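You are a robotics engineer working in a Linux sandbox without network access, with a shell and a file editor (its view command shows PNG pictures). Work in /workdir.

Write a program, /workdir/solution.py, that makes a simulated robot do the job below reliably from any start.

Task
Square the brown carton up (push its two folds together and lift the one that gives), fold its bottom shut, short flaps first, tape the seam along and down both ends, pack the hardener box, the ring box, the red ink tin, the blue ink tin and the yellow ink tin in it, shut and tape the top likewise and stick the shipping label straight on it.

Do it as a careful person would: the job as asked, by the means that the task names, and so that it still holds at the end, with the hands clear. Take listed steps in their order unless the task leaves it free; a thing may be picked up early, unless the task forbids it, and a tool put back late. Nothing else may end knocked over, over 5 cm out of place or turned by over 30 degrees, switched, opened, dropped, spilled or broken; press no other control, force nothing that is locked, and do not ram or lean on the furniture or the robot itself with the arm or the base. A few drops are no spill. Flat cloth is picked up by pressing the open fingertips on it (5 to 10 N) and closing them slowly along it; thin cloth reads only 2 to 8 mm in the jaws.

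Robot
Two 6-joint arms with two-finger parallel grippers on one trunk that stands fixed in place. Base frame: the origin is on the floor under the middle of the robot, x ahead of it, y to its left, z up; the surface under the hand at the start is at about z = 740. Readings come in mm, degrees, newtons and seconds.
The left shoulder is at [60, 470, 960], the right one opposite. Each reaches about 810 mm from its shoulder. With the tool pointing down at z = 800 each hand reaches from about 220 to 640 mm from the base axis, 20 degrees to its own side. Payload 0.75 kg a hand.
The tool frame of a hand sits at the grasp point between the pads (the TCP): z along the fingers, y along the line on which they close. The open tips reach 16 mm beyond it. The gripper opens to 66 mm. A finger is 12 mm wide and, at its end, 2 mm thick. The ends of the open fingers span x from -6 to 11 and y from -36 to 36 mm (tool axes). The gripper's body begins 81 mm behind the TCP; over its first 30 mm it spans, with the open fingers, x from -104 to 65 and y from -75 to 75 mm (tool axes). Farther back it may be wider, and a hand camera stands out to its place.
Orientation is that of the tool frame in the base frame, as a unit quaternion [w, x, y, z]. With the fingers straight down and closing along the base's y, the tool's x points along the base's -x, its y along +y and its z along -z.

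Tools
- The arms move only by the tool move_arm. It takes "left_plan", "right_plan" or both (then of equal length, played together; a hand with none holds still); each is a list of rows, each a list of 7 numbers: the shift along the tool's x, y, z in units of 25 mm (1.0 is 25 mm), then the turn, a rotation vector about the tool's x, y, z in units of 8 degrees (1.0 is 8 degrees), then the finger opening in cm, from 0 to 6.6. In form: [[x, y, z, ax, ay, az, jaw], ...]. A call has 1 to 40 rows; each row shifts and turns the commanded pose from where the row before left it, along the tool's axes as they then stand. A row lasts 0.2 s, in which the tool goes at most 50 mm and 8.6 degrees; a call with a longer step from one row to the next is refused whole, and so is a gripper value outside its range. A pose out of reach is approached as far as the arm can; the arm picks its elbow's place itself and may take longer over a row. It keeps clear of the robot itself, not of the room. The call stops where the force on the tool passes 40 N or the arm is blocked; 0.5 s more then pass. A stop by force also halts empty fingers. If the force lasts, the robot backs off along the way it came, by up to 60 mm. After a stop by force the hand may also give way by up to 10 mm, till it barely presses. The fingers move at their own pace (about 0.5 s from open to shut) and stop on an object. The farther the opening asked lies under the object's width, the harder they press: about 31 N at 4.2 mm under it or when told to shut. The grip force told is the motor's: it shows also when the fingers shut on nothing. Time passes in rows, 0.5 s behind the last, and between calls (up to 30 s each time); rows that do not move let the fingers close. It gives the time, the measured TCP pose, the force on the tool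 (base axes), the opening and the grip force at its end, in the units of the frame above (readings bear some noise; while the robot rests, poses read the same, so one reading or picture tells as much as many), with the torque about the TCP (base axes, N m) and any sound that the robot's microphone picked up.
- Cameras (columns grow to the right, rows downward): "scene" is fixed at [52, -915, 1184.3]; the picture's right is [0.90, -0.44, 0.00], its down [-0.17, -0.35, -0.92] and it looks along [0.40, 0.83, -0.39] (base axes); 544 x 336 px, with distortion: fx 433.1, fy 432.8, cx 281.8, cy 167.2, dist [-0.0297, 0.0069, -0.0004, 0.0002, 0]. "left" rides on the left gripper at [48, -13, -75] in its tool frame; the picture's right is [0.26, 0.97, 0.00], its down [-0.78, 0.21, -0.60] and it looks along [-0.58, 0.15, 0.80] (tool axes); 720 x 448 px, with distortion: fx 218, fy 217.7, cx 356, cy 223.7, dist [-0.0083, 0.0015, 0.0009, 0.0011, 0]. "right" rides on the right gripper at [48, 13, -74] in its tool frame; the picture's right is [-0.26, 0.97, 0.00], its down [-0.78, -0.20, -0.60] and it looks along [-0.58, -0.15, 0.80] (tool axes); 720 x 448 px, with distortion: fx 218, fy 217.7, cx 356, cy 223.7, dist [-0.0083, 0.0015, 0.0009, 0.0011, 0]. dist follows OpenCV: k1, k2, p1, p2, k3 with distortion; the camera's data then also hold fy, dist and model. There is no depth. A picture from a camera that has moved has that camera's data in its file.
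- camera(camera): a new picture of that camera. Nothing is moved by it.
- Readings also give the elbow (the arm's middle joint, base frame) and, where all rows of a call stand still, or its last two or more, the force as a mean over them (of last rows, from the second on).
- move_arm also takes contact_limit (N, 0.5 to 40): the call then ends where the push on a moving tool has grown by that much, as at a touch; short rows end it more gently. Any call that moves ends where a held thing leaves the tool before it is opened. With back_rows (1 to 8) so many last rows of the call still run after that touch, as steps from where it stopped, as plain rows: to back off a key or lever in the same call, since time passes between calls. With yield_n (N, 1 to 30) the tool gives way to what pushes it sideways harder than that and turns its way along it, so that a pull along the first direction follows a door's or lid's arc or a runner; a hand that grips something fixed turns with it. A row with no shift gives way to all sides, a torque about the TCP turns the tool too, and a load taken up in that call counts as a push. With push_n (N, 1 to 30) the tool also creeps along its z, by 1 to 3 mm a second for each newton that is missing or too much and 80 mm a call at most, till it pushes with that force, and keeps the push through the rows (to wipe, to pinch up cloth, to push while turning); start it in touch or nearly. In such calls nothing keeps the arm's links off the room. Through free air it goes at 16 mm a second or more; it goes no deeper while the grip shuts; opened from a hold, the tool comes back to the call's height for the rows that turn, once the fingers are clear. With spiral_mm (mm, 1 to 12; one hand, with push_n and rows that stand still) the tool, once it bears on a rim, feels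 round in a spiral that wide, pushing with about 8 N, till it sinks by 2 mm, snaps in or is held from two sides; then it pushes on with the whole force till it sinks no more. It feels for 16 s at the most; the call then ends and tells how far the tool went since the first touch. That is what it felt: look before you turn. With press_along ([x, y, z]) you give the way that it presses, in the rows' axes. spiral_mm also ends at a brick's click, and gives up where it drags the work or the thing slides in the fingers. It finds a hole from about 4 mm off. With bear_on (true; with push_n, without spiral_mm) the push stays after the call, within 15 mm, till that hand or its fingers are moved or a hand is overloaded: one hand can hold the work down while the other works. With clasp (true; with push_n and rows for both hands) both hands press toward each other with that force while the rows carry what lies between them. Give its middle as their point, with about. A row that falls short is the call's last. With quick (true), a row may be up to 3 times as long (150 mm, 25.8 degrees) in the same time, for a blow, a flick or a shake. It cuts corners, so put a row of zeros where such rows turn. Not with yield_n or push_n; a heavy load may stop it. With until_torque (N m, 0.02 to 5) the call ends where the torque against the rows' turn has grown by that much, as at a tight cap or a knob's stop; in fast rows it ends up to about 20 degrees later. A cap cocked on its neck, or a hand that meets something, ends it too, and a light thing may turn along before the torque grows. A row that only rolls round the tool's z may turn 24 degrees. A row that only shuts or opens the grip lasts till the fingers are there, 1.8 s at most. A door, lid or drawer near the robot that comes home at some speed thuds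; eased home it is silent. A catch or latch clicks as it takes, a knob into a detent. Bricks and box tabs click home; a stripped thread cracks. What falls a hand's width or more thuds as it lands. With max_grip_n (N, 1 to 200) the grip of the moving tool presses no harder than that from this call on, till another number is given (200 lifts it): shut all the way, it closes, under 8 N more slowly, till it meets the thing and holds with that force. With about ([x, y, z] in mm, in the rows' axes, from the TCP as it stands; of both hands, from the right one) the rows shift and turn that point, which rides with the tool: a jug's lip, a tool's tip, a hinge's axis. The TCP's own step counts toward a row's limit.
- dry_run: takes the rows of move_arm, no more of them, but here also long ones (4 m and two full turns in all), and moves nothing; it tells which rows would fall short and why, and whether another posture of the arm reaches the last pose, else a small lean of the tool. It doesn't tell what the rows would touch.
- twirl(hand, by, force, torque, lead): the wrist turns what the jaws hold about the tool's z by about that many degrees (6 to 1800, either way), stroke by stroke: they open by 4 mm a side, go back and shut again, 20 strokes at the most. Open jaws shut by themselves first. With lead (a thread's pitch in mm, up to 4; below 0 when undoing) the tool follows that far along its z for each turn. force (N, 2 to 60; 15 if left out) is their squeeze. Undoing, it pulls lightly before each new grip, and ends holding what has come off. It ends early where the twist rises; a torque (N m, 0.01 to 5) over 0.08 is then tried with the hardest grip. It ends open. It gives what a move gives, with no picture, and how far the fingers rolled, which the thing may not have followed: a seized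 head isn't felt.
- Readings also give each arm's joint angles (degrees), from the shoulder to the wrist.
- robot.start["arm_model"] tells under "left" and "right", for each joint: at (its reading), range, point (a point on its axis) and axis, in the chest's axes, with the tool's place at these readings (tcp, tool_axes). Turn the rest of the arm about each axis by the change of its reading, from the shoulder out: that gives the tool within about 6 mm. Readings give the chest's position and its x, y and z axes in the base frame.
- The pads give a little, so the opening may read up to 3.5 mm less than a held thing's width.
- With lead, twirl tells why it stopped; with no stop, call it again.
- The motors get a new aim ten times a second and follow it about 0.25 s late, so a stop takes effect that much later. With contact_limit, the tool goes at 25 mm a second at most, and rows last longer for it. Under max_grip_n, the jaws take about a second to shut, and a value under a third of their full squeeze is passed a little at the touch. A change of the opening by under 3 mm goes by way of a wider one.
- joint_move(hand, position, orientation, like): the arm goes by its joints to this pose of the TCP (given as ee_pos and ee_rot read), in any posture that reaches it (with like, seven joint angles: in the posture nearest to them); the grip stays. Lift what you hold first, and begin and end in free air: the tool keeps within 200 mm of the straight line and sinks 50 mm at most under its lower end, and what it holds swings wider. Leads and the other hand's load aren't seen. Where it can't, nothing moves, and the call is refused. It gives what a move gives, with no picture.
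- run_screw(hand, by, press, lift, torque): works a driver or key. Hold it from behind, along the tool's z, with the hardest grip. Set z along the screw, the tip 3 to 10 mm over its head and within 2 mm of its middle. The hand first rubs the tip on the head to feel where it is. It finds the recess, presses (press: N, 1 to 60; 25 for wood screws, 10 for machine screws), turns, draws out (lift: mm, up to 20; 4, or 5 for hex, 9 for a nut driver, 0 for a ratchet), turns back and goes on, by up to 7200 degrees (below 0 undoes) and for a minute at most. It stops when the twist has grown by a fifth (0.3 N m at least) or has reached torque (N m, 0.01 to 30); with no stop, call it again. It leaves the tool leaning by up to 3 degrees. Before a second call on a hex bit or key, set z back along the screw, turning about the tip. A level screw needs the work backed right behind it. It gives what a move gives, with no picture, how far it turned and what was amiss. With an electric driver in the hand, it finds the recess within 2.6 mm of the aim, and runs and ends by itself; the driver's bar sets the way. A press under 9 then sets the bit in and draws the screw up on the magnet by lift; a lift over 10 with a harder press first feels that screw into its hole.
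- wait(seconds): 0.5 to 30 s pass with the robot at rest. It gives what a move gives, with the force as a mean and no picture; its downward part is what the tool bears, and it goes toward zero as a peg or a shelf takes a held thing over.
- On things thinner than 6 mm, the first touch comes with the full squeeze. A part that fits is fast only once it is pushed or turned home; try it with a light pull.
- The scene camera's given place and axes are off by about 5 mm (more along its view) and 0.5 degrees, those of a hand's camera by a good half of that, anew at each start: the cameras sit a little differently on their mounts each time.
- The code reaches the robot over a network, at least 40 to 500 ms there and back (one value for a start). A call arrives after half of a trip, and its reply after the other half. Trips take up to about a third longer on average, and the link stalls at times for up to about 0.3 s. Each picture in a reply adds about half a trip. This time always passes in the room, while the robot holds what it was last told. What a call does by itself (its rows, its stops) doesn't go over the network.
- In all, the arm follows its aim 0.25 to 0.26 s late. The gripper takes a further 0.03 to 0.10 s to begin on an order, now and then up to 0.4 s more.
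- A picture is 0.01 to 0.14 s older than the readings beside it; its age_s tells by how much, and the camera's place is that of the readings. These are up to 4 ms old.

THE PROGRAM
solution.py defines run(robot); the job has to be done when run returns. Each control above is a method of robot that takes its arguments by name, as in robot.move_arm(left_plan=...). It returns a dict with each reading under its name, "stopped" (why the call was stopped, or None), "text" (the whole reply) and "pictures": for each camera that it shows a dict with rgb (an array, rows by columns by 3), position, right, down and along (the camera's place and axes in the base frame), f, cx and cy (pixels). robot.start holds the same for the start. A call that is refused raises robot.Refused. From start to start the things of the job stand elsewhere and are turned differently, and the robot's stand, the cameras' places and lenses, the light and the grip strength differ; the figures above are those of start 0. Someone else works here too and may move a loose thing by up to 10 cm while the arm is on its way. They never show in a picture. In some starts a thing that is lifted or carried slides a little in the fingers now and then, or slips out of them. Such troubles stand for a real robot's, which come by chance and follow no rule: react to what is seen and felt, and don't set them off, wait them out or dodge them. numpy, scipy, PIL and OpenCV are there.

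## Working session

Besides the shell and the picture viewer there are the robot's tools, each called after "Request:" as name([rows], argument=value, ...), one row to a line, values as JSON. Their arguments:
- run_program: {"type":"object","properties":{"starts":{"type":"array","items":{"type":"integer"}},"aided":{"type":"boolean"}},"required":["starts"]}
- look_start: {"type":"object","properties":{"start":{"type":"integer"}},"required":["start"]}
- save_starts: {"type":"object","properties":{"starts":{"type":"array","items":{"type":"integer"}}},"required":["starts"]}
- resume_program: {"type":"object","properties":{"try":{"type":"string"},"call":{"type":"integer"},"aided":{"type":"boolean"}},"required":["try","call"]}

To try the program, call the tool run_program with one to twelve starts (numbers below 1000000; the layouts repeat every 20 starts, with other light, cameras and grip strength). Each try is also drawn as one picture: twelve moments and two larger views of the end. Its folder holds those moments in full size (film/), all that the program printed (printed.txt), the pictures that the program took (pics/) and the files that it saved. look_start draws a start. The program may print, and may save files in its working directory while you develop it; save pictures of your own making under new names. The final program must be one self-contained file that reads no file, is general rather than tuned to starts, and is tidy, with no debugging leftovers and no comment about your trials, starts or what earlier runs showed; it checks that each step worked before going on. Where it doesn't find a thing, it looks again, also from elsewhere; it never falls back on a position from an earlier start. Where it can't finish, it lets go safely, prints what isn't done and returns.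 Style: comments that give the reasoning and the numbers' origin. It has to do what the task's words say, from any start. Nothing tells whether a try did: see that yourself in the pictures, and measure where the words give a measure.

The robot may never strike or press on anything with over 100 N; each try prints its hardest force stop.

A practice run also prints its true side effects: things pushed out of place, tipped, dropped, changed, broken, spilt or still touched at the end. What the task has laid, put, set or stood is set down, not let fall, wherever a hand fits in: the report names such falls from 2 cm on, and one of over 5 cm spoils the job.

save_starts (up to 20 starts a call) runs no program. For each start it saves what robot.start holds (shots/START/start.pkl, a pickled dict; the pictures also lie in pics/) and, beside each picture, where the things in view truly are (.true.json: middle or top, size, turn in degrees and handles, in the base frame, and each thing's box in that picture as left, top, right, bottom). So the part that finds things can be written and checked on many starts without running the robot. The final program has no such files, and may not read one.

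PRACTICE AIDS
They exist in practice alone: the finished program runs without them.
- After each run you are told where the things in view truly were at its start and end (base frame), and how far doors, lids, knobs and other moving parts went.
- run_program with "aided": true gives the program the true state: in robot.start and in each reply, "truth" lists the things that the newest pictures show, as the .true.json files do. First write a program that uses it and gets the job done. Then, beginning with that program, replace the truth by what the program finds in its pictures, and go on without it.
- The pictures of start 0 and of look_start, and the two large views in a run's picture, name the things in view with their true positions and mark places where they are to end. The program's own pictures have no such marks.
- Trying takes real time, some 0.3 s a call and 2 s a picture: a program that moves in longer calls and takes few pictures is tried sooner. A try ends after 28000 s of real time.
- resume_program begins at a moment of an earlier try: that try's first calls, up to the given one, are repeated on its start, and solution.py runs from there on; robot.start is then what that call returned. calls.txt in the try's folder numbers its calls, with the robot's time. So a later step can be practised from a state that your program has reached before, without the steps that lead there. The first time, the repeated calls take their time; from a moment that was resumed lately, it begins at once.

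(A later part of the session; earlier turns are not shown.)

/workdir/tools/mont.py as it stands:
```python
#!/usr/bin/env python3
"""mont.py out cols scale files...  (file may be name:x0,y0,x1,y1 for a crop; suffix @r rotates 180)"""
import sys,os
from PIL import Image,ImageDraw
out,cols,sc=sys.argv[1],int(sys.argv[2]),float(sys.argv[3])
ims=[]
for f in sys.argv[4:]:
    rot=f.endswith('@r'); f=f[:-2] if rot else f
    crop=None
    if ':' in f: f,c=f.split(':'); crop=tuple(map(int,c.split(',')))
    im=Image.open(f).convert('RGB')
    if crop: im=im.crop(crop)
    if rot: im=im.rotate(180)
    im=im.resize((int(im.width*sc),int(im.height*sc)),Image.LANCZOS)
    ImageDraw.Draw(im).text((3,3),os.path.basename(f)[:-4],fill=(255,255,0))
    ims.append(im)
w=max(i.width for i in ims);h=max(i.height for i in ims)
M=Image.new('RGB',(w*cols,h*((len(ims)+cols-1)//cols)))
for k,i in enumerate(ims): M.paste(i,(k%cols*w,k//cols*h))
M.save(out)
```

View /workdir/tmp/v_in.png

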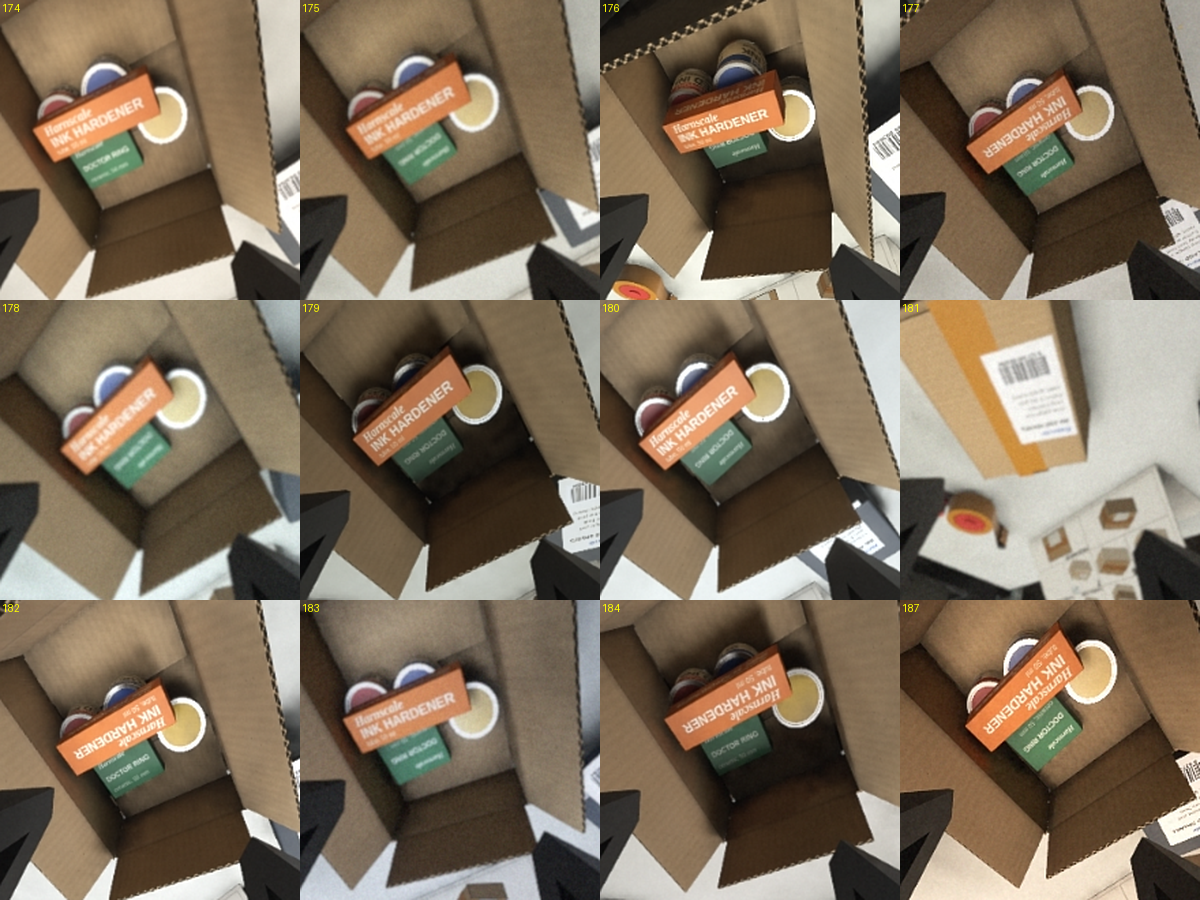

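View /workdir/tmp/v_tails.png

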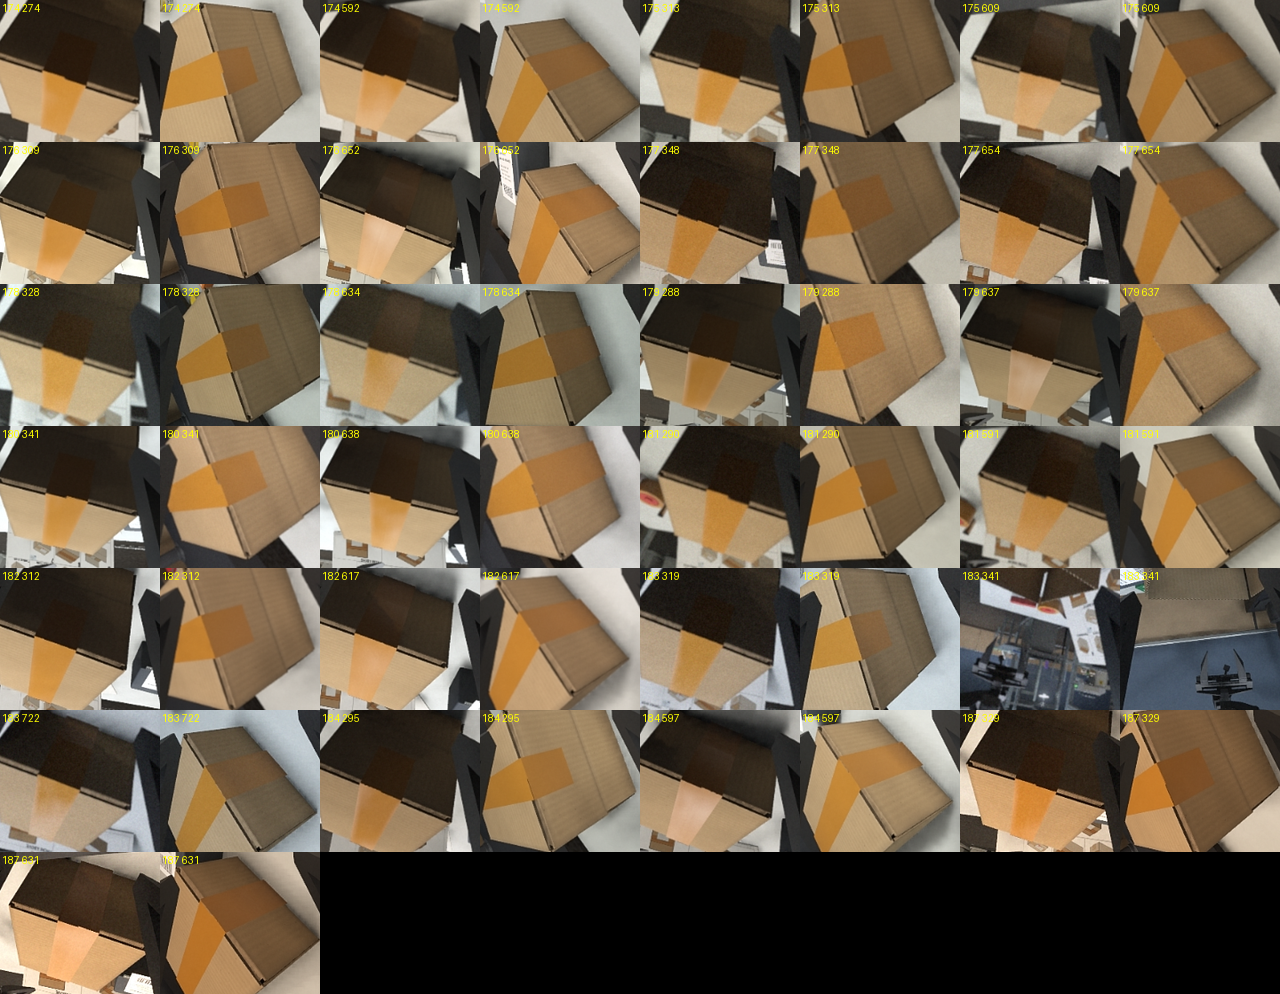

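View /workdir/tmp/v_dark.png

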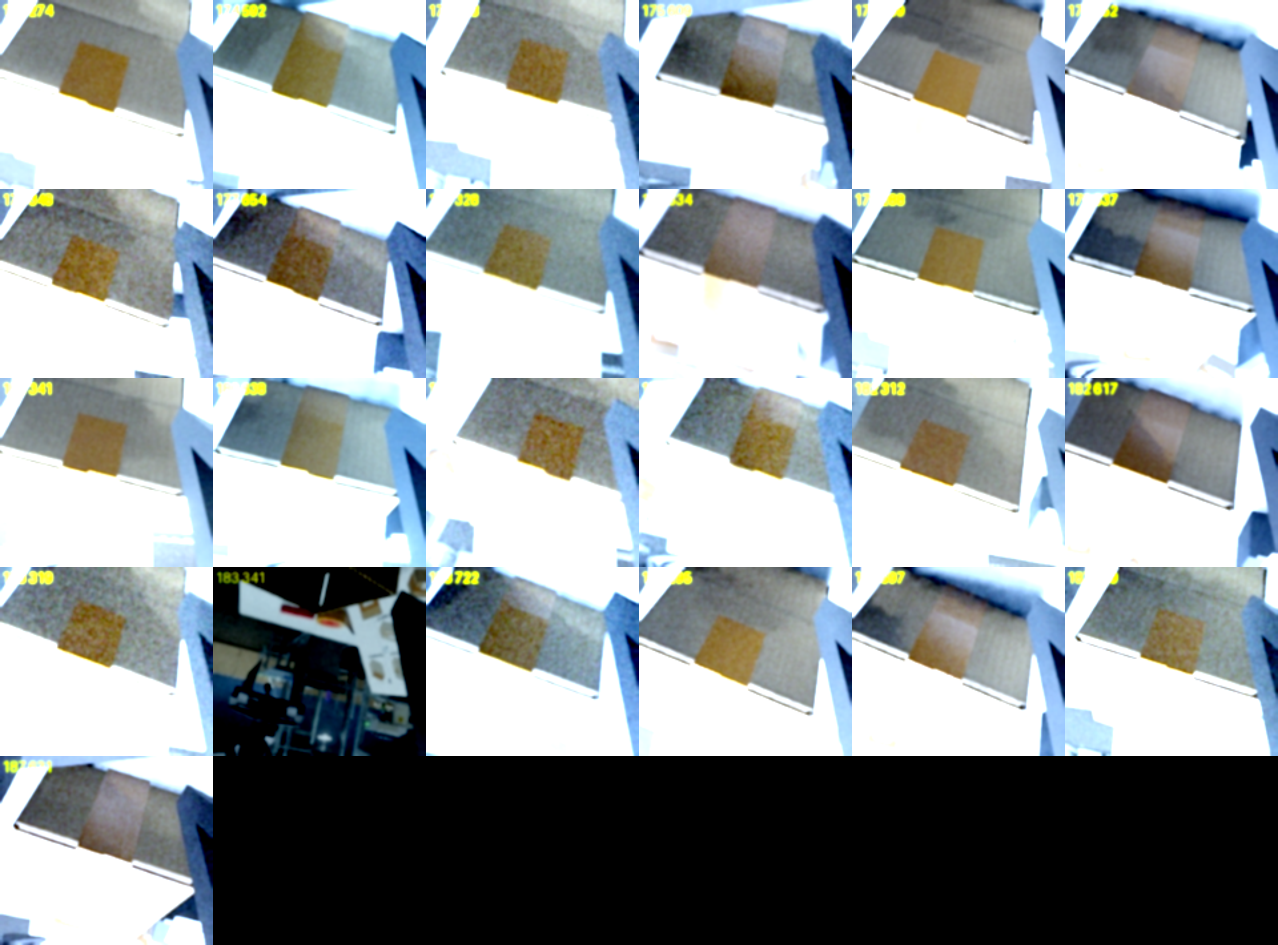

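View /workdir/tmp/v_end.png

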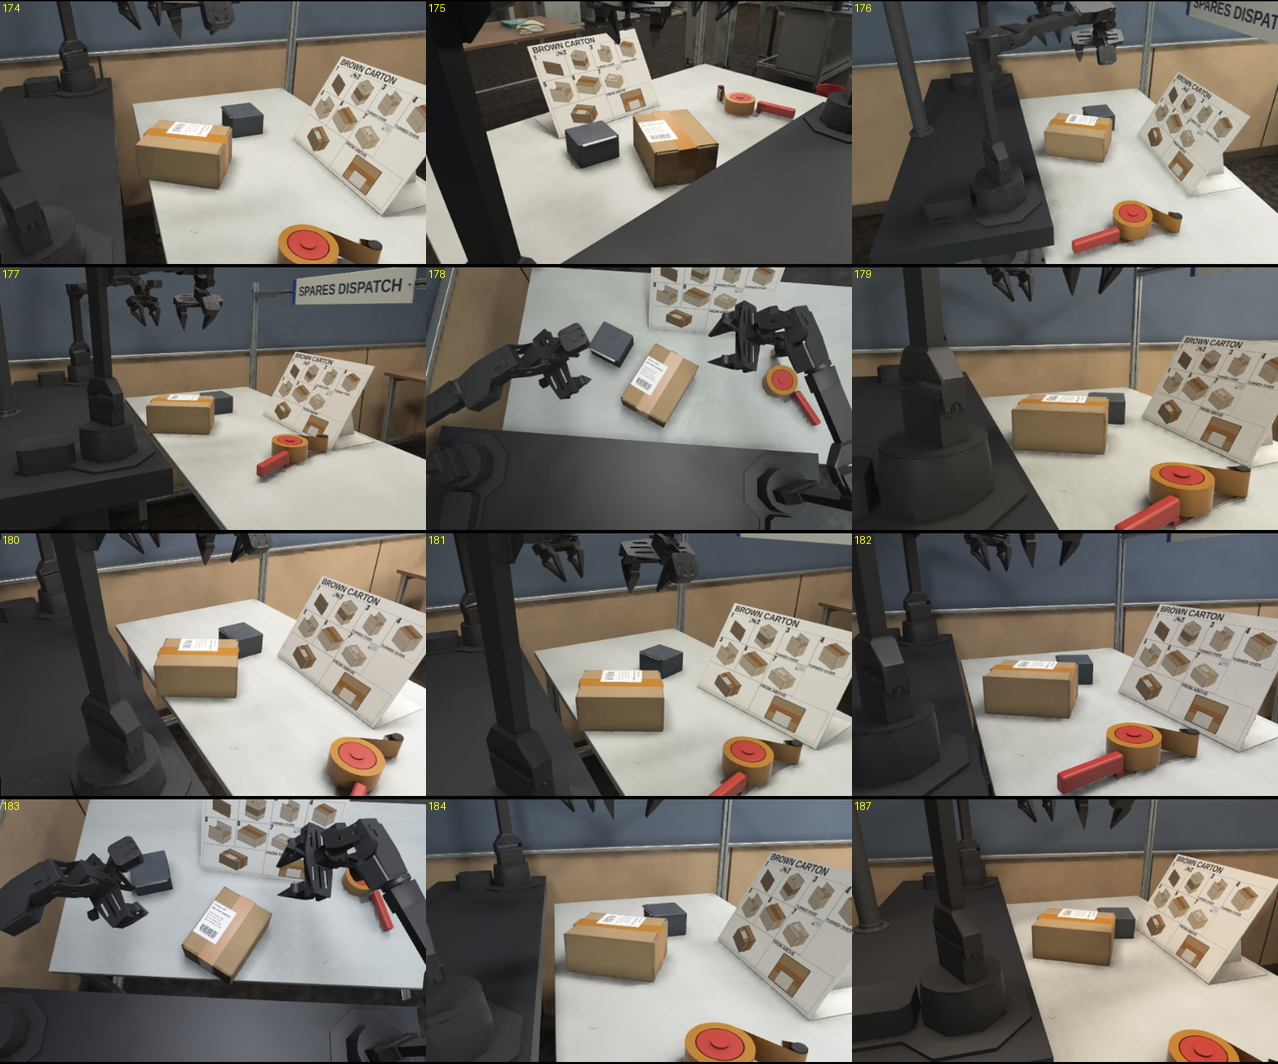

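```bash
cd /workdir; cat tools/verify.py | head -30; ls runs/113_start181/pics | grep left.png | awk -F_ '$1>380 && $1<500' | tr '\n' ' '; cmp solution.py keep/clean_113.py && echo same; grep -n -i "open(\|pickle\|truth\|start [0-9]\|trial\|debug\|earlier run" solution.py | head; cat runs/113_*/printed.txt | sort | uniq -c
```

```text
#!/usr/bin/env python3
"""verify.py RUN: sheets of contents, tails and end views of clean runs"""
import sys,glob,json,os,numpy as np
from PIL import Image,ImageDraw
def sheet(rows,out):
    w,h=rows[0][0].size; M=Image.new('RGB',(w*max(map(len,rows)),h*len(rows)))
    for r,row in enumerate(rows):
        for c,i in enumerate(row): M.paste(i,(c*w,r*h))
    M.save(out)
def tile(f,crop,size,txt):
    im=Image.open(f).convert('RGB'); im=(im.crop(crop) if crop else im).resize(size,Image.LANCZOS); ImageDraw.Draw(im).text((2,2),txt,fill=(255,255,0)); return im
ins,tails,ends=[],[],[]
for d in sorted(glob.glob(f'/workdir/runs/{sys.argv[1]}_*')):
    s=d.split('start')[1]; P={int(os.path.basename(f).split('_')[0]):f for f in glob.glob(d+'/pics/*.png')}
    pairs=[n for n in sorted(P) if P[n].endswith('left.png') and P.get(n+1,'').endswith('right.png') and not P.get(n+2,'').endswith('scene.png') and n>60]
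    inside=None; T=[]
    for n in pairs:
        a,b=(json.load(open(P[k][:-3]+'json')) for k in (n,n+1))
        if np.linalg.norm(np.subtract(a['position'],b['position'])[:2])>450 and a['position'][2]<1075 and abs(a['position'][2]-b['position'][2])<120 and P.get(max(k for k in P if k<n)).endswith('scene.png') and np.linalg.norm(np.array(a['position'][:2])-(350,-20))>150: T.append(n)
        else: inside=n
    ins.append(tile(P[inside],(250,20,470,240),(300,300),s))
    for n in T: tails+= [tile(P[k],(270,170,450,330),(160,142),f'{s} {n}') for k in (n,n+1)]
    print(s,T,inside)
    ends.append(tile(sorted(glob.glob(d+'/film/*.png'))[-1],None,(426,266),s))
ch=lambda L,n:[L[i:i+n] for i in range(0,len(L),n)]
sheet(ch(ins,4),'/workdir/tmp/v_in.png'); sheet(ch(tails,8),'/workdir/tmp/v_tails.png'); sheet(ch(ends,3),'/workdir/tmp/v_end.png')
import cv2
dark=[]
for t in tails[::2]:
    a=np.float32(t); a=cv2.GaussianBlur(a,(0,0),1.0); m=np.median(a[25:50,30:130].reshape(-1,3),0)
392_left.png 395_left.png 398_left.png 405_left.png 417_left.png 420_left.png 424_left.png 430_left.png 442_left.png 445_left.png 448_left.png 455_left.png 467_left.png 470_left.png 484_left.png 490_left.png same
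722:            before, trial, after = way[k - 1], way[k].copy(), way[k + 1]
723:            slack = (before + after - 2 * trial)[joint] / 2
724:            trial[joint] += part * slack
725:            if abs(part * slack) > 3 and clear(trial) and reach(trial, before)[1] and reach(trial, after)[1]:
726:                way[k] = trial
1010:        def misses(trial):
1011:            shapes = [np.vstack(solids) for _, _, solids in parts(start + trial * spread)]
1014:        def cost(trial):
1016:            m = misses(trial)
1017:            return np.r_[0.4 * np.sign(m) * np.sqrt(np.log1p((m / scale) ** 2)), trial]
     12 The carton is packed, taped at bottom and top, and labelled.
      3 Trouble: the tape gun slipped out of the hand.
      1 Trouble: the yellow ink tin slipped out of the hand.
```

```bash
cd /workdir && python3 tools/mont.py tmp/m.png 2 0.8 runs/113_start181/pics/{455,467,470}_left.png runs/113_start181/pics/484_left.png; sed -n 1,45p solution.py
```

```text
"""Square up a flat carton, shut and tape its bottom, pack five items, shut, tape and label its top.

The arms are soft and their readings are some degrees off. So the hands first look at the flat
carton from many sides, which calibrates joints and cameras, and forces are applied by commanding
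the joints as far beyond their goal as they will give. Each step picks its places and grips by the
room that they leave, looks before it touches anything, and checks its result by sight, by the
jaws' opening or by the sound of the tape. STEPS, at the end of the file, lists them in order.
The things' sizes were measured in calibrated pictures; their places are found anew each time.
"""

import copy
import re
from contextlib import suppress
from itertools import product

import cv2
import numpy as np
from scipy.optimize import least_squares
from scipy.spatial.transform import Rotation

# ----------------------------------------------------------------------------------------------
# Geometry. Lengths are in mm, angles in degrees, in the robot's base frame unless said otherwise.
# ----------------------------------------------------------------------------------------------

X, Y, Z = np.eye(3)
TABLE = 740.0


def vec(*numbers):
    return np.array(numbers, float)


def unit(v):
    v = np.asarray(v, float)
    return v / np.linalg.norm(v)


def rot(axis, degrees):
    return Rotation.from_rotvec(unit(axis) * np.radians(degrees)).as_matrix()


def rotvec(R):
    return np.degrees(Rotation.from_matrix(R).as_rotvec())
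```

View /workdir/tmp/m.png

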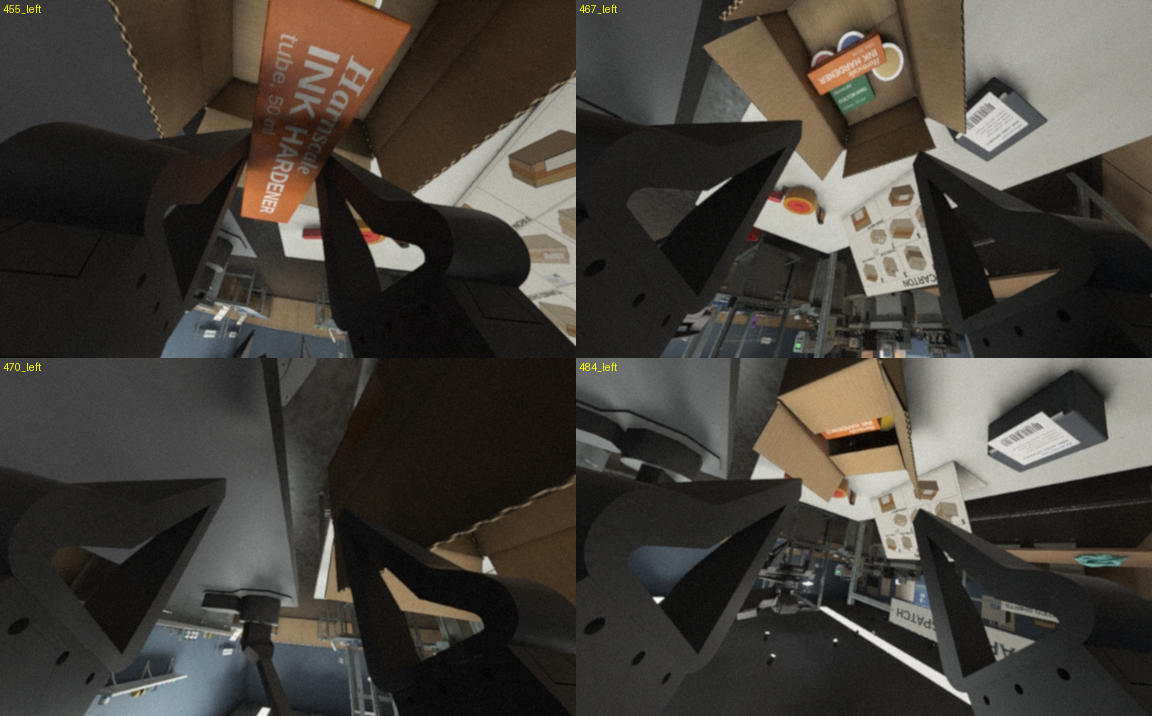

